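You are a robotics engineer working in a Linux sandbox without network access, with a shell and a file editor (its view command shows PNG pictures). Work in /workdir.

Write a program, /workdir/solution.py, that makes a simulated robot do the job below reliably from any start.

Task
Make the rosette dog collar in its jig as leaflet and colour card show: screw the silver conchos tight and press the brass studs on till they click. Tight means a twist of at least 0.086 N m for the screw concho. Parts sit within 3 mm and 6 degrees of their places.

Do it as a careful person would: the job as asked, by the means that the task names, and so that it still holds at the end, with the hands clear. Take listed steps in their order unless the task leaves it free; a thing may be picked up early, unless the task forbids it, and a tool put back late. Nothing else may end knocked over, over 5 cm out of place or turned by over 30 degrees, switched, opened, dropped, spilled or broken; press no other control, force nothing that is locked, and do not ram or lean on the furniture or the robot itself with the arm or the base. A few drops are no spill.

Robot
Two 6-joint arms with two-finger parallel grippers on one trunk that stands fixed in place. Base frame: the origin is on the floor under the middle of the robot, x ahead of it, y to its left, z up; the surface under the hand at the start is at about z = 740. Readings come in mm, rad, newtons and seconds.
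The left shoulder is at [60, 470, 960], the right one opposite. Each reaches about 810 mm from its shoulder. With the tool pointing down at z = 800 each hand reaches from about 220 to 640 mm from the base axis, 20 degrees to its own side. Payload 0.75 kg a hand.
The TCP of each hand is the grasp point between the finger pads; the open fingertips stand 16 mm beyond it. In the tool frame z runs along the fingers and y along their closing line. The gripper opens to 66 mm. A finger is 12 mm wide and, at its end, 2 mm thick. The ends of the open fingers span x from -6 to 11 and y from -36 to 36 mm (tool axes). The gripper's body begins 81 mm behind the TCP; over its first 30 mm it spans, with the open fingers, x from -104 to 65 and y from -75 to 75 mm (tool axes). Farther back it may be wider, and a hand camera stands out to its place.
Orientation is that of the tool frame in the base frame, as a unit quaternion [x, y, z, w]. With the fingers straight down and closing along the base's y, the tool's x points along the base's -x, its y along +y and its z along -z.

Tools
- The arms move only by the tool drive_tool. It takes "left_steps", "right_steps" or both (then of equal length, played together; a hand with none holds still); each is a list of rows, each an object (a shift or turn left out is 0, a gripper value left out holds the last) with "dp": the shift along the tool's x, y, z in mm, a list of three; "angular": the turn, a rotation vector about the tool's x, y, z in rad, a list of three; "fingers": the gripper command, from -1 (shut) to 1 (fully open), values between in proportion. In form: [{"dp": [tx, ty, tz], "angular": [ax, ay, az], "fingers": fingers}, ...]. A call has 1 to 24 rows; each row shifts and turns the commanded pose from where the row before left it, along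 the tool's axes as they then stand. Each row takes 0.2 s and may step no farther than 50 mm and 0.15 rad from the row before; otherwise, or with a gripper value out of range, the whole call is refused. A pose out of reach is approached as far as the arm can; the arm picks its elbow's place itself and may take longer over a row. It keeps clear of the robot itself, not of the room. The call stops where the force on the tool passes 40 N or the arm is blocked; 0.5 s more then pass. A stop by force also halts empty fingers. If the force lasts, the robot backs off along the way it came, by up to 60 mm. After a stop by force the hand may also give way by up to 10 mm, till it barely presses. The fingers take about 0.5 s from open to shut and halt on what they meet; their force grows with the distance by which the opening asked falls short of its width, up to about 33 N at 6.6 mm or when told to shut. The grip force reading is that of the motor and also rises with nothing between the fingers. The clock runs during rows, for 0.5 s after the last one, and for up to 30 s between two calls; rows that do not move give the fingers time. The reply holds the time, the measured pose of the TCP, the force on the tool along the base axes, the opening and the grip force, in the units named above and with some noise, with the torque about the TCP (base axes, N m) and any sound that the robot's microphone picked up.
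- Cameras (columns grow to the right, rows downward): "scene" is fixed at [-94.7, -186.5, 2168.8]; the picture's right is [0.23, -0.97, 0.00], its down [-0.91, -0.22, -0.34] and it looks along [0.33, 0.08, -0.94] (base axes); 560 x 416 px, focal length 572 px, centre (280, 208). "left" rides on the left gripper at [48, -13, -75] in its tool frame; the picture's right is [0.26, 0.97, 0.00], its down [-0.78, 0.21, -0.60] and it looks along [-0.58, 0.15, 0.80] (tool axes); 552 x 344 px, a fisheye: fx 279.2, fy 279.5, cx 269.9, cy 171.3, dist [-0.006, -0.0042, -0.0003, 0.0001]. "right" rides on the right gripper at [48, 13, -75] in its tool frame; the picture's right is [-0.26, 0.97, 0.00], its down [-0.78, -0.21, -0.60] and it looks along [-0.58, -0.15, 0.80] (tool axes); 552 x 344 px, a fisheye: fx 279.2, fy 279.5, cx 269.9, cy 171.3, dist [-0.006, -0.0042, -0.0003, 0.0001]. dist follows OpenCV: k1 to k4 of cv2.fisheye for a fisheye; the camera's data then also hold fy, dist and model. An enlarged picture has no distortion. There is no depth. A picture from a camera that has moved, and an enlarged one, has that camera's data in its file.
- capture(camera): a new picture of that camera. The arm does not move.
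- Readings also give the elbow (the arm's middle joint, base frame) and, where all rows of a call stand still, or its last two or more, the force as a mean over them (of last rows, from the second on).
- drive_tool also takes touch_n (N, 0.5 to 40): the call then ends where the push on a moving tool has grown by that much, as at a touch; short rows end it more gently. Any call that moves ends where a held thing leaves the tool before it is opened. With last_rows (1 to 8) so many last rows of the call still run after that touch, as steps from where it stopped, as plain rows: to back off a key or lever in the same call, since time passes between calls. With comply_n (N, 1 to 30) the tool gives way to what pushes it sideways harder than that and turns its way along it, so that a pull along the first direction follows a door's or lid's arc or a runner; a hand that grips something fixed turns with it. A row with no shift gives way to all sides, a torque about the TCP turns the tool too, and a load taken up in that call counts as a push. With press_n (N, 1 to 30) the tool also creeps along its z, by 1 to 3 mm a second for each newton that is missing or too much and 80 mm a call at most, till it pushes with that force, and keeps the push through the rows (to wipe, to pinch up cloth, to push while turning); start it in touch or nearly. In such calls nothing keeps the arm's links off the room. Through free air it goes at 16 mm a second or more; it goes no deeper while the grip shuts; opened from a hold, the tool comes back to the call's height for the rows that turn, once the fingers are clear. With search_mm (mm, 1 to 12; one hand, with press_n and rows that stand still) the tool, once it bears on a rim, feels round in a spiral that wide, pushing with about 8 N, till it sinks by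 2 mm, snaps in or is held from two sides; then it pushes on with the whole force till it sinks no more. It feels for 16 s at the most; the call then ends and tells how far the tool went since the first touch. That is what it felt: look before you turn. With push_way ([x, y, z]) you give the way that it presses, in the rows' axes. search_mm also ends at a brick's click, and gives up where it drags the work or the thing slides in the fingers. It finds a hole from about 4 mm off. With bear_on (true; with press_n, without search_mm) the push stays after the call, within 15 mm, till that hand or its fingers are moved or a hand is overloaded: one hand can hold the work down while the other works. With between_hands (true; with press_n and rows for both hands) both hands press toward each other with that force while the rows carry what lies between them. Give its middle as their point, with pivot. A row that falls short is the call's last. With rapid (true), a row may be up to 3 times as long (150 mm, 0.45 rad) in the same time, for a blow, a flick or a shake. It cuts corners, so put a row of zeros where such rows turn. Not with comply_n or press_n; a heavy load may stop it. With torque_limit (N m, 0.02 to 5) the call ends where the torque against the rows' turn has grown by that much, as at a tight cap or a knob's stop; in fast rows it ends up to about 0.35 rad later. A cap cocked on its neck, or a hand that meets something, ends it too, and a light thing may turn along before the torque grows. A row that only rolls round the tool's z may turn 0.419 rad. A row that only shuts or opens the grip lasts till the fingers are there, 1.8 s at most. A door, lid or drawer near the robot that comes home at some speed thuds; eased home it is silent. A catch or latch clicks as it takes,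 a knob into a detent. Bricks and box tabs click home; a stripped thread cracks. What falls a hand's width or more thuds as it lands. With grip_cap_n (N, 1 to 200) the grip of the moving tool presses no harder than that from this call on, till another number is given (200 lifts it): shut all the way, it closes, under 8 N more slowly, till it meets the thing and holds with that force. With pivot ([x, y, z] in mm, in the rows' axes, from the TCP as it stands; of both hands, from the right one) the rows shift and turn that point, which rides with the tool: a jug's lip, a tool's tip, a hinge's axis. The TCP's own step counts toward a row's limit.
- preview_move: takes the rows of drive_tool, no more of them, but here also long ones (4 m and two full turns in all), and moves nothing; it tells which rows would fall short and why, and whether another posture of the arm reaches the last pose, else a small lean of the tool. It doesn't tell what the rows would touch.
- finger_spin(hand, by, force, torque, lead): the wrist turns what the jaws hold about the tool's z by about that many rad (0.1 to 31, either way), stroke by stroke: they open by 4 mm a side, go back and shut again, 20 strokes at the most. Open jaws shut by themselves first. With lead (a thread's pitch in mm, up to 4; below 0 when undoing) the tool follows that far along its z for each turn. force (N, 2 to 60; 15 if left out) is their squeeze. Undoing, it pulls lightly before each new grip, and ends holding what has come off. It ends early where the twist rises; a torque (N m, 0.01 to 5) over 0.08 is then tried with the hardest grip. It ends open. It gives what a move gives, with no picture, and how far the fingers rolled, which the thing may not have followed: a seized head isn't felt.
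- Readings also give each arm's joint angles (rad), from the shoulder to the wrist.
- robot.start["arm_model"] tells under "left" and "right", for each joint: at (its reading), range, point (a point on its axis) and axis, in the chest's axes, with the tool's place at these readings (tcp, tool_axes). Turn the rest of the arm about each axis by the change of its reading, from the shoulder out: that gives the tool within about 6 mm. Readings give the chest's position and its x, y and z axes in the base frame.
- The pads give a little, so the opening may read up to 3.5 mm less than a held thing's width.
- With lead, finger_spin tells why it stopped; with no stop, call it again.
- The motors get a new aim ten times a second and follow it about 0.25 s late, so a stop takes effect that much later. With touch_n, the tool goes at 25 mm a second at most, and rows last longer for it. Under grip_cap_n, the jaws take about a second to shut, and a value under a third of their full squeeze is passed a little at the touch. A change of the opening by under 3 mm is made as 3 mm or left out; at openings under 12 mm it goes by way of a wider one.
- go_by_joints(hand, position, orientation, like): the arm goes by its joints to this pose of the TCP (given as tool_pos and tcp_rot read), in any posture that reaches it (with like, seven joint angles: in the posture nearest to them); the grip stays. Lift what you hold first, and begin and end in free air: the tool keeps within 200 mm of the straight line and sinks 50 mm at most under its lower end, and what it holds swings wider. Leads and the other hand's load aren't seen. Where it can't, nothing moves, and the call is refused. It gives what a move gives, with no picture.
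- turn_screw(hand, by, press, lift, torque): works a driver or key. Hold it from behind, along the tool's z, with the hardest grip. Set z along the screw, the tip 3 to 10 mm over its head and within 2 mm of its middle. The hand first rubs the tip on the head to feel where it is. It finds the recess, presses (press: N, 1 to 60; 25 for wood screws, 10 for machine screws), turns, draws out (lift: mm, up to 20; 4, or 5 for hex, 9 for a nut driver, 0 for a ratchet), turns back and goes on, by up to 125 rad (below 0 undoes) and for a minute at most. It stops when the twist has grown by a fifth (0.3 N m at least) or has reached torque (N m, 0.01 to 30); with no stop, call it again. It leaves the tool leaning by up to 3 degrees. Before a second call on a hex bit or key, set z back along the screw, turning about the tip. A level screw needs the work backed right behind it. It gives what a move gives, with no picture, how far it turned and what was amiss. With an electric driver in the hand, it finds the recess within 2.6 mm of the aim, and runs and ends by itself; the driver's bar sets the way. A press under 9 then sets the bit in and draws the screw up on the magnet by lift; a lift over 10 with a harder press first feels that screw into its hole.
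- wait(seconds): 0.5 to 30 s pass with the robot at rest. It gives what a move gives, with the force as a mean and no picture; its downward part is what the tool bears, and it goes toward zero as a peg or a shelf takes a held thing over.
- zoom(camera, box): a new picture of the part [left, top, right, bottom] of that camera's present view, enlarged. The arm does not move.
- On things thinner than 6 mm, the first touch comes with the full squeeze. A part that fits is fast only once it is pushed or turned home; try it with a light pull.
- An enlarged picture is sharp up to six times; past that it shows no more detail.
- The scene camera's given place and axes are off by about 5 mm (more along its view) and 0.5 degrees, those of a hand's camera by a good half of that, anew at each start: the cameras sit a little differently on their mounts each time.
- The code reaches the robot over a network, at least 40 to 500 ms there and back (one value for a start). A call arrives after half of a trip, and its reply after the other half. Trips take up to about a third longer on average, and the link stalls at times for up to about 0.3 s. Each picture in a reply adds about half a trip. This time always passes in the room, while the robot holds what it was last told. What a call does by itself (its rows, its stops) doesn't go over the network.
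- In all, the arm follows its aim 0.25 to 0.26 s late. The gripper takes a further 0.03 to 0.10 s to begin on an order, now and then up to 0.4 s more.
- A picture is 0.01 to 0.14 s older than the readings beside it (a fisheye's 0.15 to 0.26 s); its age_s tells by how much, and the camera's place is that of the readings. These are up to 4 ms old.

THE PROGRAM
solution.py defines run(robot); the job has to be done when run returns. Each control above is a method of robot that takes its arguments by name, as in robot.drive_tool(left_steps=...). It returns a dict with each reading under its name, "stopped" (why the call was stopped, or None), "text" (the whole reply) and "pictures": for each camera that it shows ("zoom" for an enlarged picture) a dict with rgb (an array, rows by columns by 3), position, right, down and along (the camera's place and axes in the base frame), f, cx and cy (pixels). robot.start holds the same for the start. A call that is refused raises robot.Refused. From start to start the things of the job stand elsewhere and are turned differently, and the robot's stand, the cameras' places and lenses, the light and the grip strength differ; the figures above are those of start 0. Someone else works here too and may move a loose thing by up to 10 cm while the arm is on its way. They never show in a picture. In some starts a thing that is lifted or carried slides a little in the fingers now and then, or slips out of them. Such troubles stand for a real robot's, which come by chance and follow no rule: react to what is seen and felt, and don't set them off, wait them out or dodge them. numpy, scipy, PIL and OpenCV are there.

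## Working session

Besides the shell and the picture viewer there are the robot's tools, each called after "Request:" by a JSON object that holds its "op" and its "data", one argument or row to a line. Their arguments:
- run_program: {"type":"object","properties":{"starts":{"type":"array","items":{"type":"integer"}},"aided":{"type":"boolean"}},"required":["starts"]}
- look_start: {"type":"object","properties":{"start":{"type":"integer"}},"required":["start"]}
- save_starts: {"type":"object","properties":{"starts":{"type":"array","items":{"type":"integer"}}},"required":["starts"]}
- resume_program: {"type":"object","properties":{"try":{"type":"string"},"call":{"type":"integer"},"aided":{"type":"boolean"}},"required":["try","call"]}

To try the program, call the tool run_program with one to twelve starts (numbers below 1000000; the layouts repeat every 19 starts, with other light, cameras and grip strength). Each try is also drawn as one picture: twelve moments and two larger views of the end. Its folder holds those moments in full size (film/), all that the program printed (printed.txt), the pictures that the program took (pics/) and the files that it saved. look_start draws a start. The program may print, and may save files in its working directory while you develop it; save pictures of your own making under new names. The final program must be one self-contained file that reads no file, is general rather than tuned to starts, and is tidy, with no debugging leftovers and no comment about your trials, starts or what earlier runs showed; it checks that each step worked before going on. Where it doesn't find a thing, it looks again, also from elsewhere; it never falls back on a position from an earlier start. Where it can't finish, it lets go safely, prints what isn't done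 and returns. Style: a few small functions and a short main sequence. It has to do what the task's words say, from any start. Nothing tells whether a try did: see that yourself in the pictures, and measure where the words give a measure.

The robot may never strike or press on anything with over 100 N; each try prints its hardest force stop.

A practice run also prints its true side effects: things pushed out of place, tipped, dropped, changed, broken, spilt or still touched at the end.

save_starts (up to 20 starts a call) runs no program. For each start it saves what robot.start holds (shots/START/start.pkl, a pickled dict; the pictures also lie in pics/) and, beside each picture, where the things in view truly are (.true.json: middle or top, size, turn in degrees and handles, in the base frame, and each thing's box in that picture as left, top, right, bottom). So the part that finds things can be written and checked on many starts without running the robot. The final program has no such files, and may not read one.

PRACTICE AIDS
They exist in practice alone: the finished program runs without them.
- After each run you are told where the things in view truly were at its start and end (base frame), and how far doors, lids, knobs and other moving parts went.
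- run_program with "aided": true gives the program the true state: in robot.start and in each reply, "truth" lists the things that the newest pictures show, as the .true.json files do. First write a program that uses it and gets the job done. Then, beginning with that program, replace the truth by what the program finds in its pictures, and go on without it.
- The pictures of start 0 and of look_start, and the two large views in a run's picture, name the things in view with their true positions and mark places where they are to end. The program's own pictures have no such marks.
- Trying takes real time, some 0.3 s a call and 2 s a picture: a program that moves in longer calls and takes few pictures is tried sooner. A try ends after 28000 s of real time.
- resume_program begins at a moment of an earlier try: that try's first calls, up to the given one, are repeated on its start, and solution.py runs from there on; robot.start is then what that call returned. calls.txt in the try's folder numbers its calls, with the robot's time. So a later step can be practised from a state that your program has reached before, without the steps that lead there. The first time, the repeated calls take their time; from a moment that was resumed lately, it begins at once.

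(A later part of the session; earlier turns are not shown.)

View /tmp/m.png

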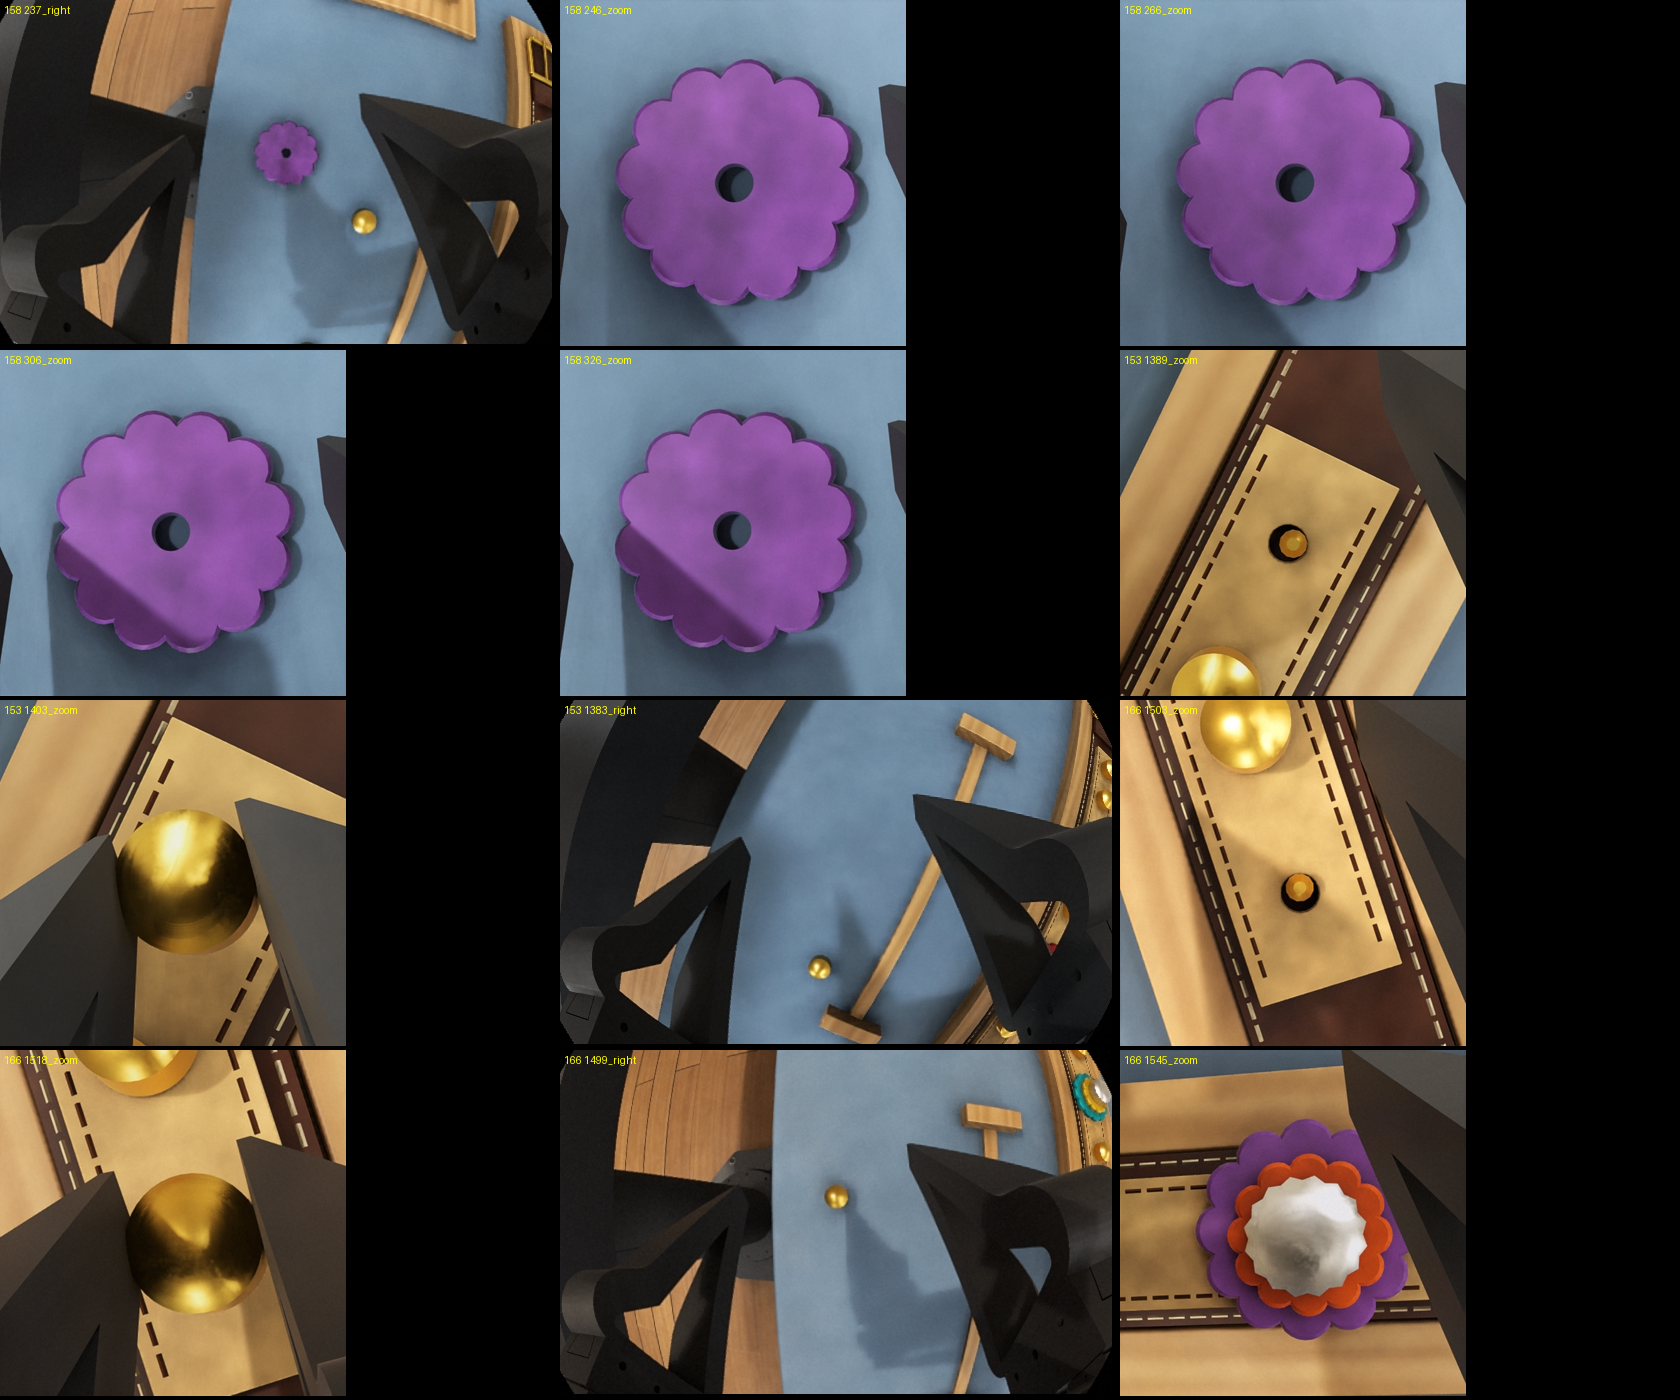

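View /tmp/m2.png

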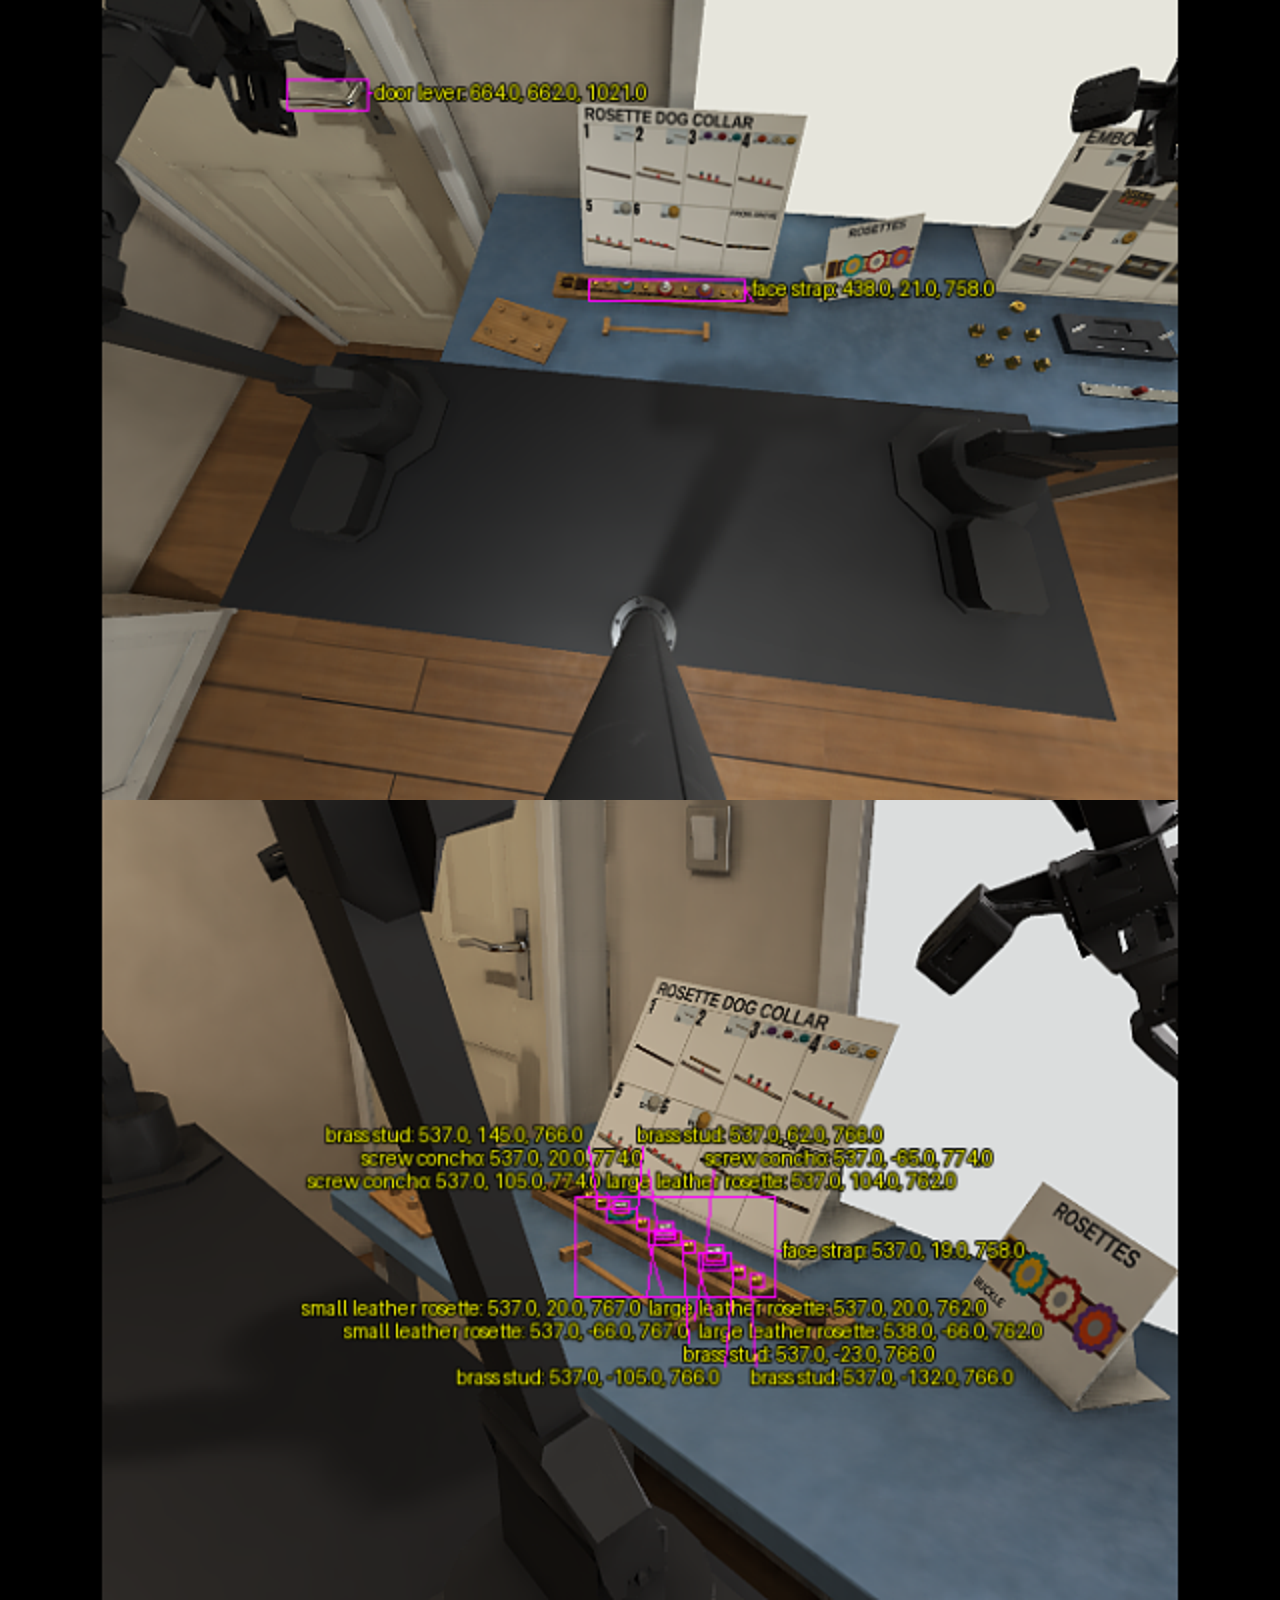

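```bash
cd /workdir; for r in 057 058 059 060 061 062 065 067; do for d in runs/${r}_start*; do [ -f $d/printed.txt ] && grep -q "left the tool\|slipped" $d/printed.txt && echo "$d: $(grep "left the tool\|slipped" $d/printed.txt | cut -d: -f1 | tr '\n' ',') => $(tail -1 $d/printed.txt | cut -c1-60)"; done; done; ls -d runs/05[7-9]_* runs/06[0125]_* runs/067_* | wc -l; cat src/b_view.py; cat dev/e37.py dev/hook.py
```

```text
runs/057_start100: #1439 stud on post 4, => #1584 t 3293 cpu 440
runs/060_start114: #82 face strap, => #1538 t 3239 cpu 432
runs/061_start125: #84 face strap, => #1463 t 3492 cpu 431
runs/061_start126: #657 concho on post 3,#1605 stud on post 6, => #1823 t 3707 cpu 465
runs/062_start136: #1056 concho on post 5, => #1120 t 2575 cpu 332
runs/062_start157: #824 concho on post 5, => #1594 t 3725 cpu 459
runs/065_start150: #345 small orange rosette, => #815 t 2472 cpu 192
runs/067_start156: small yellow rosette, => Not done: small yellow rosette, small white rosette, small o
82

# ---------------------------------------------------------------- pictures
class View:
    """One picture, with its camera placed where the arm's calibration says it is."""

    def __init__(self, picture, arm):
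        self.picture, self.arm, self.q, self.width = picture, arm, arm.q.copy(), arm.width
        self.rgb = picture['rgb']
        self.fisheye = picture.get('model') == 'fisheye'
        place, axes = arm.chain.forward(self.q)
        self.mount = axes.T @ (picture['position'] - place)
        self.gaze = axes.T @ np.column_stack([picture[k] for k in ('right', 'down', 'along')])
        self.locate()

    def locate(self, errors=None):
        errors = self.arm.errors if errors is None else errors
        self.tip, self.tool = self.arm.true_pose(self.q, errors)
        skew = self.tool @ turn(errors[6:9])
        self.eye = self.tip + skew @ (self.mount + self.arm.camera_shift - TIP)
        self.axes = skew @ self.gaze
        return self

    def project(self, points):
        c = self.picture
        x, y, z = np.moveaxis((points - self.eye) @ self.axes, -1, 0)
        if self.fisheye:
            off = np.hypot(x, y) + 1e-9
            angle = np.arctan2(off, z)
            gain = angle * np.polyval([*c['dist'][::-1], 1], angle ** 2) / off
        else:
            gain = 1 / np.maximum(z, 1e-3)
        return np.stack([c['cx'] + c['f'] * gain * x, c['cy'] + c.get('fy', c['f']) * gain * y], -1)

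    def hidden(self):
        """Mask of the pixels behind the fingers or outside the lens' circle."""
        c = self.picture
        rows, columns = np.ogrid[:self.rgb.shape[0], :self.rgb.shape[1]]
        mask = np.uint8(np.hypot(columns - c['cx'], rows - c['cy']) > 1.1 * c['f'])
        for side in (-1, 1):
            outline = self.project(self.tip + (finger_points(self.width, side) - TIP) @ self.tool.T)
            for i in range(0, len(outline) - 6, 6):
                cv2.fillConvexPoly(mask, cv2.convexHull(outline[i:i + 12].clip(-5e3, 5e3).astype(np.int32)), 1)
        return mask

    def sees(self, points, slant=1.2):
        """Which points lie in the open, and not too far to the side for their depth."""
        free = 1 - cv2.dilate(self.hidden(), np.ones((7, 7)))
        rays = points - self.eye
        return (self.sample(free, points) > 0) & (norm(rays[..., :2]) < -slant * rays[..., 2])

    def logs(self, blur=0.7):
        """Logarithms of red, green and blue: their differences do not depend on shade."""
        return np.log(cv2.GaussianBlur(self.rgb.astype(np.float32), (0, 0), blur) + 4)

    def sample(self, image, points, outside=0):
        """The values of a picture-sized array at points of the room."""
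        uv = self.project(points).astype(np.float32)
        values = cv2.remap(image, uv[..., 0], uv[..., 1], cv2.INTER_LINEAR, borderValue=(outside,) * 3)
        return values.reshape(points.shape[:-1] + image.shape[2:])


def edge_field(logs, blur, power, faint=0.1):
    """Strength and doubled direction of the colour edges at each pixel."""
    colours = cv2.GaussianBlur(logs, (0, 0), blur) @ np.float32([[.2, 1, 0], [.2, -1, -1], [.2, 0, 1]])
    du, dv = (cv2.Sobel(colours, -1, *order, scale=2.5 * blur / 8) for order in ((1, 0), (0, 1)))
    uu, vv, uv = (product @ np.ones(3, np.float32) for product in (du * du, dv * dv, du * dv))
    return np.dstack([uu - vv, 2 * uv]) / ((uu + vv + faint ** 2) ** power)[..., None]


def match(view, outline, along, start, spans, seen=None, nodes=11):
    """Search, coarse to fine, for the numbers that lay an outline on a picture's edges.

    outline turns the numbers into points of the room, and along is the outline's direction there.
    Gives the numbers and the share of the outline that the picture bears out."""
    x, spans = np.array(start, float), np.array(spans, float)
    lattice = np.stack(np.meshgrid(*[np.linspace(-1, 1, nodes)] * len(x)), -1).reshape(-1, len(x))
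    seen = 1 - cv2.dilate(view.hidden(), np.ones((9, 9))) if seen is None else seen
    finest = 0.8 if view.fisheye else 1.6

    def support(pixels, power):
        u, v = np.moveaxis(pixels, -1, 0).astype(np.float32)
        field = cv2.remap(edge_field(view.logs(0.5), blur, power) * seen[..., None], u, v, cv2.INTER_LINEAR)
        return (field * facing).sum(2).mean(1)

    while True:
        pixels = view.project(outline(x))
        du, dv = unit(view.project(outline(x) + 0.1 * along) - pixels).T
        facing = np.c_[dv * dv - du * du, -2 * du * dv]
        flows = np.array([view.project(outline(x + d)) - pixels for d in np.diag(spans)])
        step = np.median(norm(flows), 1).max() * 2 / (nodes - 1)
        blur = max(0.5 * step, finest)
        x += spans * lattice[support(pixels + np.tensordot(lattice, flows, 1), 0.75).argmax()]
        spans *= 3.6 / (nodes - 1)
        if step < 0.2 * finest:
            return x, support(view.project(outline(x))[None], 1)[0]


def circle(radius, count):
    """Points of a level circle about the origin, and its direction at them."""
    angles = np.linspace(0, 2 * np.pi, count, endpoint=False)
    spokes = np.c_[np.cos(angles), np.sin(angles), 0 * angles]
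    return radius * spokes, np.cross(UP, spokes)


def rings(*sizes):
    """The outline of a turned part from its level rings, each (radius, height)."""
    points, along = circle(1, 72)
    return np.vstack([radius * points + height * UP for radius, height in sizes]), np.tile(along, (len(sizes), 1))


def petals(radius):
    """The outline of a rosette with a petal along x, and its hole."""
    points, along = (part[np.r_[-5:6]] for part in circle(0.26 * radius, 36))
    arcs = [((points + [0.74 * radius, 0, 3.3]) @ rz(i * PETAL).T, along @ rz(i * PETAL).T) for i in range(12)]
    return tuple(map(np.vstack, zip(*arcs, rings((2.95, 4)))))


def flutes():
    """The outline of a concho's knurled rim."""
    corners = circle(1, 32)[0] * np.tile([9.5, 8.8], 16)[:, None] + 8 * UP
    along = np.roll(corners, -1, 0) - corners
    return np.vstack([corners + share * along for share in (0.15, 0.4, 0.6, 0.85)]), np.tile(unit(along), (4, 1))


def find_round(view, outline, guess, reach, depth, yaw=0.0):
    """How clearly a round thing shows near a guess, and its place."""
    points, along = (part @ rz(yaw).T for part in outline)
    ways = np.array([[1, 0, 0], [0, 1, 0], unit(view.eye - guess)])
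    x, clarity = match(view, lambda x: guess + x @ ways + points, along, (0, 0, 0), (reach, reach, depth))
    return clarity, guess + x @ ways


def find_petals(view, outline, guess):
    """Clarity, place and exact yaw of a rosette that lies close to a guess."""
    points, along = outline
    x, clarity = match(view, lambda x: guess + x[:3] + points @ rz(x[3]).T, along, (0, 0, 0, 0),
                       (1.5, 1.5, 2.5, PETAL / 2), nodes=7)
    return clarity, guess + x[:3], wrapped(x[3], PETAL)


def flute_pattern(yaw):
    """What edge_field gives along a concho's rim, in a level picture of ten pixels to the millimetre."""
    points, along = (part[:, :2] @ rz(yaw)[:2, :2].T for part in flutes())
    pattern = np.zeros((201, 201, 2), np.float32)
    pattern[tuple(np.rint(10 * points + 100).astype(int).T)] = np.c_[along ** 2 @ [1, -1], -2 * along.prod(1)]
    return pattern / len(points)


def find_concho(view, guess, reach, depth):
    """Clarity, place and yaw of a concho in an enlarged picture, by a full search: its rim may be faint."""
    logs, seen = view.logs(0.5), 1 - cv2.dilate(view.hidden(), np.ones((9, 9)))
    yaws, fits = FLUTE * np.arange(12) / 12, []
    for foot in guess + np.outer(np.linspace(-depth, depth, 7), unit(view.eye - guess)):
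        points = grid(foot[:2], [reach + 10] * 2, 0.1, foot[2] + 8)
        field = edge_field(view.sample(logs, points), 1.8, 1, 0.01) * view.sample(seen, points)[..., None]
        scores = np.array([cv2.matchTemplate(field, flute_pattern(yaw), cv2.TM_CCORR) for yaw in yaws])
        scores -= 0.7 * np.roll(scores, 6, 0)
        k, i, j = np.unravel_index(scores.argmax(), scores.shape)
        fits.append((scores.max(), points[i + 100, j + 100] - 8 * UP, yaws[k]))
    return max(fits, key=lambda fit: fit[0])


def camera_shift(view):
    """How far the camera sits from its nominal place, by the outline of the fingertips."""
    corners = np.array([[-2.2, 0, 15.8], [6.4, 0, 15.7], [6.6, 1.8, 17.5], [-8.8, 1.5, -6],
                        [8.3, 0.5, -6], [11.8, 11.8, -6]]) + [0, view.width / 2, 0]
    points, along = [], []
    for tip in (corners, corners * [1, -1, 1]):
        tip = view.tip + (tip - TIP) @ view.tool.T
        hull = cv2.convexHull(view.project(tip).astype(np.float32), returnPoints=False)[:, 0]
        for i, j in zip(hull, np.roll(hull, -1)):
            if min(i, j) < 3:
                edge = np.linspace(tip[i], tip[j], int(norm(tip[i] - tip[j])) + 2)[1:-1]
                points += list(edge)
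                along += [unit(tip[j] - tip[i])] * len(edge)
    shift, _ = match(view, lambda x: points - view.tool @ x, np.array(along), (0, 0, 0), (8, 8, 7),
                     np.ones(view.rgb.shape[:2], np.float32), 21)
    return view.arm.camera_shift + shift


def grid(middle, half, step, z):
    """Points of a level rectangle; rows run along x and columns along y."""
    xs, ys = (m + np.arange(-h, h + step / 2, step) for m, h in zip(middle, half))
    return np.stack(np.meshgrid(xs, ys, [z], indexing='ij'), -1)[:, :, 0]


WARM, DARK = (1, 0, -1), (0, -1, 0)     # mixes of log red, green and blue


def jig_outline(jig, eye):
    """Edge points of jig and collar: place, outward direction and what fades outward."""
    edges = []
    for side in (-1, 1):
        facing = side * (eye[0] - jig[0]) > JIG_HALF
        for y in np.arange(JIG_ENDS[0] + 8, JIG_ENDS[1] - 4, 7):
            edges.append((side * JIG_HALF, y, TABLE if facing else RAIL, side, 0, *WARM))
        inner = (16.5, RAIL) if side * (eye[0] - jig[0]) > -150 else (14.7, COLLAR)
        for y in np.arange(-220, 180, 7):
            edges.append((side * inner[0], y, inner[1], side, 0, *DARK))
        end = JIG_ENDS[side > 0]
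        for x in np.arange(-26, 27, 3):
            edges.append((x, end, TABLE if side * (eye[1] - jig[1] - end) > 0 else RAIL, 0, side, *WARM))
    edges = np.array(edges)
    return edges[:, :3] + [*jig, 0], np.c_[edges[:, 3:5], np.zeros(len(edges))], edges[:, 5:]


def trace_edges(view, points, outward, mixes, reach):
    """Look across each expected edge; gives which were found, their pixels and normals."""
    pixels = view.project(points)
    along = view.project(points + np.cross(outward, UP)) - pixels
    normals = unit(along[:, ::-1] * [-1, 1])
    normals *= np.sign(((view.project(points + outward) - pixels) * normals).sum(1))[:, None]
    offsets = np.arange(-reach - 2, reach + 2.1, 0.5)
    u, v = (pixels[:, None] + offsets[:, None] * normals[:, None]).astype(np.float32).transpose(2, 0, 1)
    profile = (cv2.remap(view.logs(), u, v, cv2.INTER_LINEAR) * mixes[:, None]).sum(2)
    covered = cv2.remap(cv2.dilate(view.hidden(), np.ones((21, 21))), u, v, cv2.INTER_NEAREST, borderValue=1)
    fall = -ndimage.gaussian_filter1d(profile, 1.2, axis=1, order=1) * 2
    best = np.argmax((fall * (1 - 0.3 * (offsets / reach) ** 2))[:, 4:-4], 1) + 4
    rows = np.arange(len(points))
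    before, peak, after = (fall[rows, best + k] for k in (-1, 0, 1))
    found = (peak > 0.06) & (peak >= np.maximum(before, after)) & (covered[rows, best] == 0)
    shift = offsets[best] + 0.25 * (before - after) / np.minimum(before - 2 * peak + after, -1e-9)
    return found, pixels + shift[:, None] * normals, normals


def spot_jig(view, guess, spread):
    """Where the jig seems to lie in a view, as (middle, yaw): a dark band between two warm rails."""
    logs, seen = view.logs(1.0), 1 - view.hidden().astype(np.float32)
    best = (12,)
    for yaw in np.radians(np.arange(-10, 10.1, 1.25)):
        points = grid((0, 0), (spread + 46, spread + 270), 2, 0) @ rz(yaw).T + [*guess, RAIL]
        flat = ndimage.uniform_filter1d(view.sample(logs, points), 4, axis=0)
        green, warm = flat[..., 1], flat @ np.float32(WARM)
        contrasts = [np.minimum(np.roll(green, 11 * s, 0) - green,
                                np.roll(warm, 11 * s, 0) - np.roll(warm, 21 * s, 0)) for s in (-1, 1)]
        whole = ndimage.minimum_filter1d(view.sample(seen, points), 43, axis=0, mode='constant') > 0.9
        votes = (np.clip(np.minimum(*contrasts) / 0.3, 0, 1) - 0.35) * whole
        totals = ndimage.uniform_filter1d(votes, 245, axis=1, mode='constant')[:, 130:-140] * 245
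        totals -= 2 * np.abs(np.linspace(-1, 1, totals.shape[1]))
        i, j = np.unravel_index(totals.argmax(), totals.shape)
        if totals[i, j] > best[0]:
            best = (totals[i, j], points[i, j + 135, :2], yaw)
    return best[1:]


def fit_errors(arms, jig, sightings, scale):
    """Joint offsets, sag and camera mounts of both arms and the jig's place, from its edges."""
    def residuals(x):
        parts = []
        for view, points, pixels, normals in sightings:
            view.locate(x[2:].reshape(2, -1)[arms.index(view.arm)])
            parts.append(((view.project(points + [*x[:2], 0]) - pixels) * normals).sum(1))
        return np.concatenate(parts)

    spread = np.r_[50, 50, ERROR_SPREAD, ERROR_SPREAD]
    x = robust_fit(residuals, np.r_[jig, arms[0].errors, arms[1].errors], spread / 200,
                   (np.r_[jig, np.zeros(26)], spread / 4), scale, 3)
    arms[0].errors, arms[1].errors = x[2:].reshape(2, -1)
    return x[:2]


def sight_jig(view, jig, reaches, seems):
    """The jig's edges in a view: their places on the jig, their pixels and their normals."""
    points, outward, mixes = jig_outline(jig, view.eye)
    points -= [*jig, 0]
    middle, yaw = seems
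    parts = []
    for part, reach in zip((outward[:, 1] == 0, outward[:, 1] != 0), reaches):
        expected = points[part] @ rz(yaw).T + [*middle, 0]
        found, pixels, normals = trace_edges(view, expected, outward[part], mixes[part], reach)
        parts.append((points[part][found], pixels[found], normals[found]))
    return (view, *map(np.concatenate, zip(*parts)))


def calibrate(arms, views, jig):
    """Fit both arms' errors and the jig's place to the survey's views, ever more narrowly."""
    for arm in arms:
        arm.camera_shift = np.median([camera_shift(view) for view in views if view.arm is arm], 0)
    for spread, reaches, scale in ((50, (8, 50), 12), (24, (6, 50), 6), (0, (6, 30), 3),
                                   (0, (4, 10), 1.2), (0, (3, 3), 0.6)):
        seems = [spot_jig(view.locate(), jig, spread) if spread else (jig, 0) for view in views]
        sightings = [sight_jig(view.locate(), jig, reaches, seen) for view, seen in zip(views, seems) if seen]
        jig = fit_errors(arms, jig, sightings, scale)
    for arm in arms:
        arm.table_tint = table_tint([view.locate() for view in views if view.arm is arm], jig)
    return jig

def main(robot):
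    run,state,call=('150',301,347)
    B,name=restore(robot,f'/workdir/runs/065_start{run}/state{state}.pkl'); CALLS[0]=call
    L=pickle.load(open(f'/workdir/runs/065_start{run}/log.pkl','rb'))
    for a in B.arms:
        d=[l[2] for l in L if l[0]=='play' and l[1]==a.side and l[2]['call']<=call][-1]; a.aim,a.drift=d['aim'],d['bias']; a.note(robot.start)
    B.parts=[p for p in B.parts if p.name!='orange']; B.recent=np.array([241.,56,740])
    attempt(B,*STEPS[[s[0] for s in STEPS].index(name)],4); B.park_all()

import pickle, time, builtins
np.set_printoptions(linewidth=200,suppress=True,precision=2)
LOG=[]; TAG=['']; TRUTH=[None]; CALLS=[0]; QUIET=[0]; NOW=[0]; _T=open('trace.txt','w')
def tr(*a): builtins.print(f'#{CALLS[0]}',*a,file=_T,flush=True)
def print(*a): tr('***',*a); builtins.print(f'#{CALLS[0]}',*a)
_View=View.__init__
def _init(s,picture,arm):
    _View(s,picture,arm); pic=dict(picture); pic['rgb']=cv2.imencode('.jpg',picture['rgb'],[cv2.IMWRITE_JPEG_QUALITY,95,cv2.IMWRITE_JPEG_SAMPLING_FACTOR,cv2.IMWRITE_JPEG_SAMPLING_FACTOR_444])[1]
    LOG.append(('pic',arm.side,dict(picture=pic,q=s.q,width=s.width,errors=arm.errors.copy(),shift=arm.camera_shift.copy(),tint=arm.table_tint,tag=TAG[0],truth=TRUTH[0],call=CALLS[0])))
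View.__init__=_init
_play=Arm.play
def _pl(s,aims,*a,**k):
    try: _play(s,aims,*a,**k)
    finally: LOG.append(('play',s.side,dict(aim=s.aim.copy(),q=s.q.copy(),tip=s.true_pose()[0],force=s.reply[s.side+'_force'],torque=s.reply[s.side+'_wrist_torque'],call=CALLS[0],tag=TAG[0],width=s.width,squeeze=s.squeeze,errors=s.errors,bias=s.drift.copy())))
Arm.play=_pl
_fp=find_post
def find_post(view,guess,reach):
    r=_fp(view,guess,reach); tr('post',r[1],'d',r[1]-guess,'c %.2f'%r[0]); LOG.append(('round',CALLS[0],guess,rings((0.95,0),(2.1,-1.5)),0,r)); return r
_sight=Part.sight
def _si(s,view,*a):
    g=s.place; c=_sight(s,view,*a)
    tr('sight',s.name,'fish' if view.fisheye else 'zoom',s.place,'d',s.place-g,'yaw %.1f c %.2f'%(np.degrees(s.yaw),c)); LOG.append(('round',CALLS[0],g,flutes() if s.name=='concho' and not view.fisheye else s.kind.outline,s.yaw,(c,s.place))); return c
Part.sight=_si
def _long(f):
    def g(view,o,m,ax,*a,**k):
        r=f(view,o,m,ax,*a,**k); tr('long','strap' if o is STRAP else 'jig',r[0],'d',r[0]-m,np.degrees(rotvec(r[1]@ax.T)),'c %.2f'%r[2]); return r
    return g
find_long=_long(find_long)
_settle=Arm.settle
def _se(s,place,axes,*a,**k):
    c=CALLS[0]
    try: _settle(s,place,axes,*a,**k)
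    finally: p,R=s.true_pose(); tr('settle',s.side,CALLS[0]-c,'calls',p-place,'%.1f deg q2 %.2f'%(np.degrees(norm(rotvec(R@axes.T))),s.q[2]))
Arm.settle=_se
_lower=Arm.lower
def _de(s,place,axes):
    p0=s.true_pose()[0]; c=CALLS[0]; r=_lower(s,place,axes); tr('lower by %.1f in %d'%(p0[2]-place[2],CALLS[0]-c),s.true_pose()[0]-place); return r
Arm.lower=_de
_rub=Arm.rub
def _ru(s,m,r,f): _rub(s,m,r,f); tr('RUB',r,s.true_pose()[0]-m)
Arm.rub=_ru
_thread=thread
def thread(arm,tip,*a):
    try: _thread(arm,tip,*a)
    finally: tr('thread end',arm.true_pose()[0]-tip)
_vp=view_post
def view_post(b,arm,i,way):
    v,t=_vp(b,arm,i,way); tr('level',i,arm.side,'h %.0f l %.0f'%(np.degrees(way.heading),np.degrees(way.lean)),t-b.post(i)); return v,t
_cc=drag_collar
def drag_collar(a,c,h,w): tr('DRAG off by',c.place-h); _cc(a,c,h,w)
_vm=view_mounted
def view_mounted(b,arm,name,i,way):
    r=_vm(b,arm,name,i,way)
    for k,a,w,t in b.marks:
        if w is way: tr('COLLAR off by',r[0].place-t,i)
    return r
_hc=has_caught
def has_caught(h,r): c=_hc(h,r); tr('caught',c); return c
_fpe=find_petals
def find_petals(v,o,g):
    r=_fpe(v,o,g); tr('petals',len(o[0]),r[1]-g,'yaw %.1f c %.2f'%(np.degrees(r[2]),r[0])); return r
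_st=straighten
def straighten(a,r,*k): tr('STRAIGHTEN',r.name,'%.1f'%np.degrees(r.yaw)); _st(a,r,*k)
_bear=Arm.bear
def _be(s,f):
    _bear(s,f)
    if f: tr('bear',f,s.true_pose()[0],s.reply[s.side+'_force'])
Arm.bear=_be
_ld=Hold.lay_down
def _l(s,spot,way): tr('LAY DOWN',s.part.name,spot); _ld(s,spot,way)
Hold.lay_down=_l
class Spy:
    def __init__(s,r): s.r=r; s.start=r.start; s.Refused=r.Refused; TRUTH[0]=r.start.get('truth')
    def __getattr__(s,n):
        def f(**k):
            r=getattr(s.r,n)(**k); CALLS[0]+=1; NOW[0]=r.get('t',NOW[0])
            if r.get('truth'): TRUTH[0]=r['truth']
            if n not in('capture','zoom'):
                ex=[l[:200] for l in r['text'].split('\n') if not l.startswith(('t:','left','right','chest','stop','head'))or 'reach' in l or 'short' in l]
                if r['stopped'] or ex: tr('!!',(r['stopped'] or '')[:150],ex)
            return r
        return f
def save(): pickle.dump(LOG,open('log.pkl','wb'))
def truth(name,near=None):
    T=[t for t in TRUTH[0] or [] if name in t['name']]
    if near is None: return T
    t=min(T,key=lambda t:norm(np.array(t['centre'][:2])-near[:2])); return t['centre'],t['yaw'],t['tilt']
def checkpoint(B,name=None):
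    pk=lambda p:(p.name,p.place,p.score,p.yaw)
    st=dict(calls=CALLS[0],name=name,bench={k:v for k,v in vars(B).items() if k not in('arms','parts','mounted','views','refused','marks')},marks={k:(B.arms.index(a),tuple(w),t) for k,a,w,t in B.marks},parts=[pk(p) for p in B.parts],mounted={k:pk(p) for k,p in B.mounted.items()},
            arms=[{k:v for k,v in vars(a).items() if k not in('robot','chain','lens')}|dict(chain_=vars(a.chain),lens_={k:v for k,v in vars(a.lens).items() if k!='arm'}) for a in B.arms])
    import gzip; pickle.dump(st,gzip.open(f'state{CALLS[0]}.pkl','wb',1))
def restore(robot,path):
    import gzip; st=pickle.load(gzip.open(path,'rb')); CALLS[0]=st['calls']; B=Bench.__new__(Bench); B.homes={}; B.duds=[]; vars(B).update(st['bench']); B.arms=[]; B.views=[]; B.refused=robot.Refused
    def mk(d): p=Part(*d[:3]); p.yaw=d[3]; return p
    B.parts=[mk(d) for d in st['parts']]; B.mounted={k:mk(d) for k,d in st['mounted'].items()}
    for d in st['arms']:
        a=Arm.__new__(Arm); a.chain=Chain.__new__(Chain); vars(a.chain).update(d.pop('chain_')); a.lens=View.__new__(View); vars(a.lens).update(d.pop('lens_')); a.lens.arm=a; a.barred=[]; a.load=0; vars(a).update(d); B.dice=np.random.default_rng(1); a.robot=robot; B.arms.append(a)
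    B.marks=[(k,B.arms[a],Way(*w),t) for k,(a,w,t) in st.get('marks',{}).items()]
    return B,st['name']
_attempt=attempt
def attempt(bench,title,*a):
    TAG[0]=title; tr('=====',title,'t %.0f cpu %.0f'%(NOW[0],time.process_time())); checkpoint(bench,title)
    try: return _attempt(bench,title,*a)
    finally: save()
def resume(robot,path,only=None):
    B,name=restore(robot,path); left=STEPS[[s[0] for s in STEPS].index(name):][:only]
    while left and attempt(B,*left[0]): left.pop(0)
    B.park_all()
_run=run
def run(robot):
    robot=Spy(robot)
    try: globals().get('main',_run)(robot)
    finally: save(); print('t %.0f cpu %.0f'%(NOW[0],time.process_time()))
```

```bash
cd /workdir; cat src/e_survey.py; sed -n 1,75p src/a_geom.py
```

```text
# ---------------------------------------------------------------- finding things
# rim: height of the visible edge; tint: against the table
Kind = namedtuple('Kind', 'radius rim height outline tint')
LARGE, SMALL = (18.3, 3.6, 4, petals(19)), (13.0, 3.6, 4, petals(13.5))
KINDS = {'teal': Kind(*LARGE, (-1.18, -0.10)), 'yellow': Kind(*SMALL, (0.41, -1.28)),
         'red': Kind(*LARGE, (1.59, -0.20)), 'white': Kind(*SMALL, (0.25, -0.27)),
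         'purple': Kind(*LARGE, (0.76, 0.53)), 'orange': Kind(*SMALL, (1.01, -0.74)),
         'concho': Kind(9.15, 7.0, 11, rings((9.15, 8)), (0.21, -0.18)),
         'stud': Kind(7.0, 8.0, 12, rings((6.96, 8)), (0.40, -0.94))}
TINTS = np.float32([[1, 0], [-1, -1], [0, 1]])      # log red and log blue against log green


def table_tint(views, jig):
    """The table's colour as one camera sees it."""
    points = grid((jig[0] - 120, 0), (85, 450), 5, TABLE)
    tints = np.vstack([(v.sample(v.logs(), points) @ TINTS)[v.sees(points)] for v in views])
    warmth = tints[:, 0] - tints[:, 1]
    return np.median(tints[warmth < np.percentile(warmth, 60)], 0)


def likeness(tints, tint):
    """How well tints agree with a part's: its hue counts, less so its depth."""
    way, size = unit(np.array(tint)), norm(tint)
    depth, stray = tints @ way / size, tints @ (way[::-1] * [1, -1])
    return np.clip(np.minimum(4 * depth - 1.8, 6 - 3 * depth), 0, 1) * np.exp(-(stray / (0.1 + 0.15 * size)) ** 2)


def find_parts(views, name, floor, middle, half):
    """Round things of a part's size and colour in a rectangle, as (score, place of the foot), best first."""
    kind, step = KINDS[name], 1.25
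    points = grid(middle, half, step, floor + kind.rim)
    span = step * np.arange(-17, 18)
    spokes = span + 1j * span[:, None]
    ring = np.exp(-((abs(spokes) - kind.radius) / 0.8) ** 2)
    ring = ring / ring.sum() * np.exp(2j * np.angle(spokes))
    face = np.float32(abs(abs(spokes) - 0.6 * kind.radius) < 0.25 * kind.radius)
    total, weights = 0, 0.1
    for view in views:
        logs = view.sample(view.logs(0.5), points)
        field = edge_field(logs, 0.8, 1, 0.04)
        roundness = cv2.filter2D(field[..., 0], -1, ring.real) + cv2.filter2D(field[..., 1], -1, ring.imag)
        colour = cv2.filter2D(likeness(logs @ TINTS - view.arm.table_tint, kind.tint), -1, face / face.sum())
        seen = cv2.erode(np.uint8(view.sees(points)), np.ones((int(2 * kind.radius / step),) * 2))
        weight = seen * ((view.eye[2] - floor) / norm(points - view.eye)) ** 6
        total = total + weight * cv2.dilate(roundness.clip(0) ** 2 * colour, np.ones((5, 5)))
        weights = weights + weight
    score = cv2.GaussianBlur(total / weights, (0, 0), 1.5)
    rows, columns = np.nonzero((score > 0.05) & (score == cv2.dilate(score, np.ones((17, 17)))))
    return sorted(zip(score[rows, columns], points[rows, columns] - kind.rim * UP), key=lambda spot: -spot[0])


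def find_blot(view, name, free):
    """The largest patch of a part's colour where a chart is free: its middle and the way in which it is thin."""
    kind = KINDS[name]
    points = grid(view.eye[:2], (120, 120), 1.0, TABLE + kind.radius)
    colour = likeness(view.sample(view.logs(0.5), points) @ TINTS - view.arm.table_tint, kind.tint)
    labels, _ = ndimage.label((colour > 0.2) & view.sees(points) & cell_values(free, points))
    blot = points[labels == np.bincount(labels.ravel(), minlength=2)[1:].argmax() + 1]
    if len(blot) > 5 * kind.radius:
        return blot.mean(0), np.linalg.svd(blot - blot.mean(0), full_matrices=False)[2][1]


def find_post_top(view, shank):
    """How clearly the flat tip of a post shows, and its place: seen at a slant, it lies beyond the post's shank."""
    slant = (shank - view.eye) * [1, 1, 0] / (view.eye[2] - shank[2])
    points, along = rings((0.95, 0), (2.1, -1.5))
    clear = (points[:, 2] == 0) | (points @ slant > 0)
    middle, ways = shank + 7 * slant, np.array([7 * slant + 0.4 * unit(slant), 0.4 * np.cross(UP, unit(slant))])
    x, clarity = match(view, lambda x: middle + x @ ways + points[clear], along[clear], (0, 0), (1, 1), nodes=15)
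    return clarity, middle + x @ ways


def find_post(view, guess, reach):
    """How clearly a post shows from above, as a bright disc on a dark ground, and the place of its top."""
    points = grid(guess[:2], np.add(reach, 2.6), 0.1, guess[2] - 1.5)
    slopes = np.dstack(np.gradient(cv2.GaussianBlur(view.sample(view.logs(), points)[..., 0], (0, 0), 1.2)))
    slopes /= np.hypot(norm(slopes), 0.05)[..., None]
    span = 0.1 * np.arange(-26, 27)
    spokes = span[:, None] + 1j * span
    ring = np.exp(-((abs(spokes) - 2.1) / 0.15) ** 2)
    ring = -ring / ring.sum() * np.exp(1j * np.angle(spokes))
    score = (cv2.filter2D(slopes[..., 0], -1, ring.real) + cv2.filter2D(slopes[..., 1], -1, ring.imag))[26:-26, 26:-26]
    clarity, top = find_post_top(view, points[26:-26, 26:-26].reshape(-1, 3)[score.argmax()] + 1.5 * UP)
    return (score.max() + clarity) / 2, top


def find_band(view, guess):
    """How clearly the strap shows from above, as a stitched light band, and a place on its middle line."""
    light, seen = np.exp(view.logs()[..., 1]), 1 - view.hidden()
    band = np.interp(abs(np.linspace(-13.5, 13.5, 541)), [9.3, 9.6, 10, 10.3, 11.85, 12.15], [1, .3, .3, 1, 1, 0])
    fits = []
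    for place in guess + np.outer(np.linspace(-7.5, 7.5, 51), unit(view.eye - guess)):
        points = grid(place[:2], (25.5, 12), 0.05, place[2])[:, ::10]
        profile = np.average(view.sample(light, points), 1, view.sample(seen, points) + 1e-4)
        scores = cv2.matchTemplate(np.float32(profile), np.float32(band), cv2.TM_CCOEFF_NORMED)
        fits.append((scores.max(), place + [0.05 * scores.argmax() - 12, 0, 0]))
    return max(fits, key=lambda fit: fit[0])


def find_holes(view, z):
    """Places of the dark dots with a light, warm rim in a level plane."""
    points = grid(view.eye[:2], [1.2 * (view.eye[2] - z)] * 2, 1.0, z)
    logs = view.sample(view.logs(0.5), points)
    light = cv2.GaussianBlur(logs[..., 1], (0, 0), 1.0)
    spokes = [(int(round(6.5 * np.cos(a))), int(round(6.5 * np.sin(a)))) for a in np.arange(12) * np.pi / 6]
    depth = cv2.GaussianBlur(np.min([np.roll(light, s, (0, 1)) for s in spokes], 0) - light, (0, 0), 1.0)
    rim = cv2.blur(logs @ TINTS - np.float32(view.arm.table_tint), (13, 13))
    dots = (depth > 0.3) & (depth == cv2.dilate(depth, np.ones((9, 9)))) & view.sees(points)
    return points[dots & (rim[..., 1] < -0.3) & (rim[..., 0] < 0.75)]


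def find_strap(views, z):
    """The strap by its row of holes, as (holes seen, middle, direction toward the buckle's side)."""
    best = (0, None, None)
    for view in views:
        holes = find_holes(view, z)
        for a, b in itertools.permutations(holes, 2):
            if b[1] < a[1] or not 75 < norm(b - a) < 95:
                continue
            way = unit(b - a)
            for post in POSTS:
                misses = norm(a + np.outer(POSTS - post, way)[:, None] - holes).min(1)
                score = np.clip(1.5 - misses / 5, 0, 1).sum()
                if score > best[0]:
                    best = (score, a - post * way, way)
    return best


def bare_table(views, points):
    """Where the table's own colour shows."""
    votes = weights = 0
    for view in views:
        tints = view.sample(view.logs(), points) @ TINTS - view.arm.table_tint
        weight = view.sees(points, 1.5) * ((view.eye[2] - TABLE) / norm(points - view.eye)) ** 4
        votes = votes + weight * ((tints[..., 0] - tints[..., 1] < 0.17) & (norm(tints) < 0.35))
        weights = weights + weight
    return votes > 0.4 * weights + 0.02


def card_heights(bare, points, jig):
    """Heights of the leaflet and the colour card, which lean back from their feet."""
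    x, y = np.moveaxis(points[..., :2] - jig, -1, 0)
    beyond = (x > JIG_HALF + 8) | ((x > -30) & ((y < JIG_ENDS[0] - 12) | (y > JIG_ENDS[1] + 120)))
    covered = cv2.morphologyEx(np.uint8(beyond & ~bare), cv2.MORPH_OPEN, np.ones((17, 17)))
    covered = cv2.dilate(np.maximum.accumulate(covered, 0), np.ones((3, 3))) > 0
    foot = ndimage.minimum_filter1d(np.where(covered, x, 1e3).min(0), 41)
    return TABLE + covered * np.clip(10 + 1.7 * (x - foot), 0, 270)
"""Make the rosette dog collar: face strap, large and small rosettes, conchos, studs."""
import contextlib
import itertools
from collections import namedtuple

import cv2
import numpy as np
from scipy import ndimage
from scipy.spatial.transform import Rotation

# ---------------------------------------------------------------- the kit (mm)
TABLE = 740.0
RAIL, COLLAR, PINS = TABLE + 14.5, TABLE + 16.0, TABLE + 18.0       # PINS: where the board holds its rosettes
JIG_HALF, JIG_ENDS = 29.8, (-265.0, 244.2)
POSTS = np.array([152, 125, 85, 42.5, 0, -42.5, -85, -125, -152])    # from the buckle on
LONG = (2, 4, 6)
LARGE_COLOURS, SMALL_COLOURS = ('teal', 'red', 'purple'), ('yellow', 'white', 'orange')     # as on the colour card
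LAYERS = COLLAR + np.array([4, 8.8])       # where large and small rosettes lie
POST_TOPS = COLLAR + np.array([17.4 if i in LONG else 8.4 for i in range(9)])
PETAL, FLUTE = np.pi / 6, np.pi / 8
TIGHT = 0.086       # N m
SLIP_LEVER = 0.0045     # N m of twist that the pads pass to a concho before they slip, for each newton of squeeze
UP = np.array([0.0, 0.0, 1.0])
TIP = np.array([-2.2, 0, 15.8])     # the lower corner of the fingertips, in tool axes


class Trouble(Exception):
    """A step that did not work."""


def require(condition, complaint):
    if not condition:
        raise Trouble(complaint)


# ---------------------------------------------------------------- geometry
def rz(a):
    c, s = np.cos(a), np.sin(a)
    return np.array([[c, -s, 0], [s, c, 0], [0, 0, 1.0]])


def ry(a):
    c, s = np.cos(a), np.sin(a)
    return np.array([[c, 0, s], [0, 1.0, 0], [-s, 0, c]])


def turn(vector):
    return Rotation.from_rotvec(vector).as_matrix()


def rotvec(matrix):
    return Rotation.from_matrix(matrix).as_rotvec()


def norm(v):
    return np.linalg.norm(v, axis=-1)


def unit(v):
    return v / norm(v)[..., None]


def wrapped(angle, period=2 * np.pi):
    return (angle + period / 2) % period - period / 2


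def pose_variance(shift, twist):
    return np.diag(np.repeat([shift, twist], 3) ** 2.0)


def eased(count):
    """Shares of a move that starts and ends gently."""
    return (1 - np.cos(np.linspace(0, np.pi, count + 1)[1:])) / 2
```

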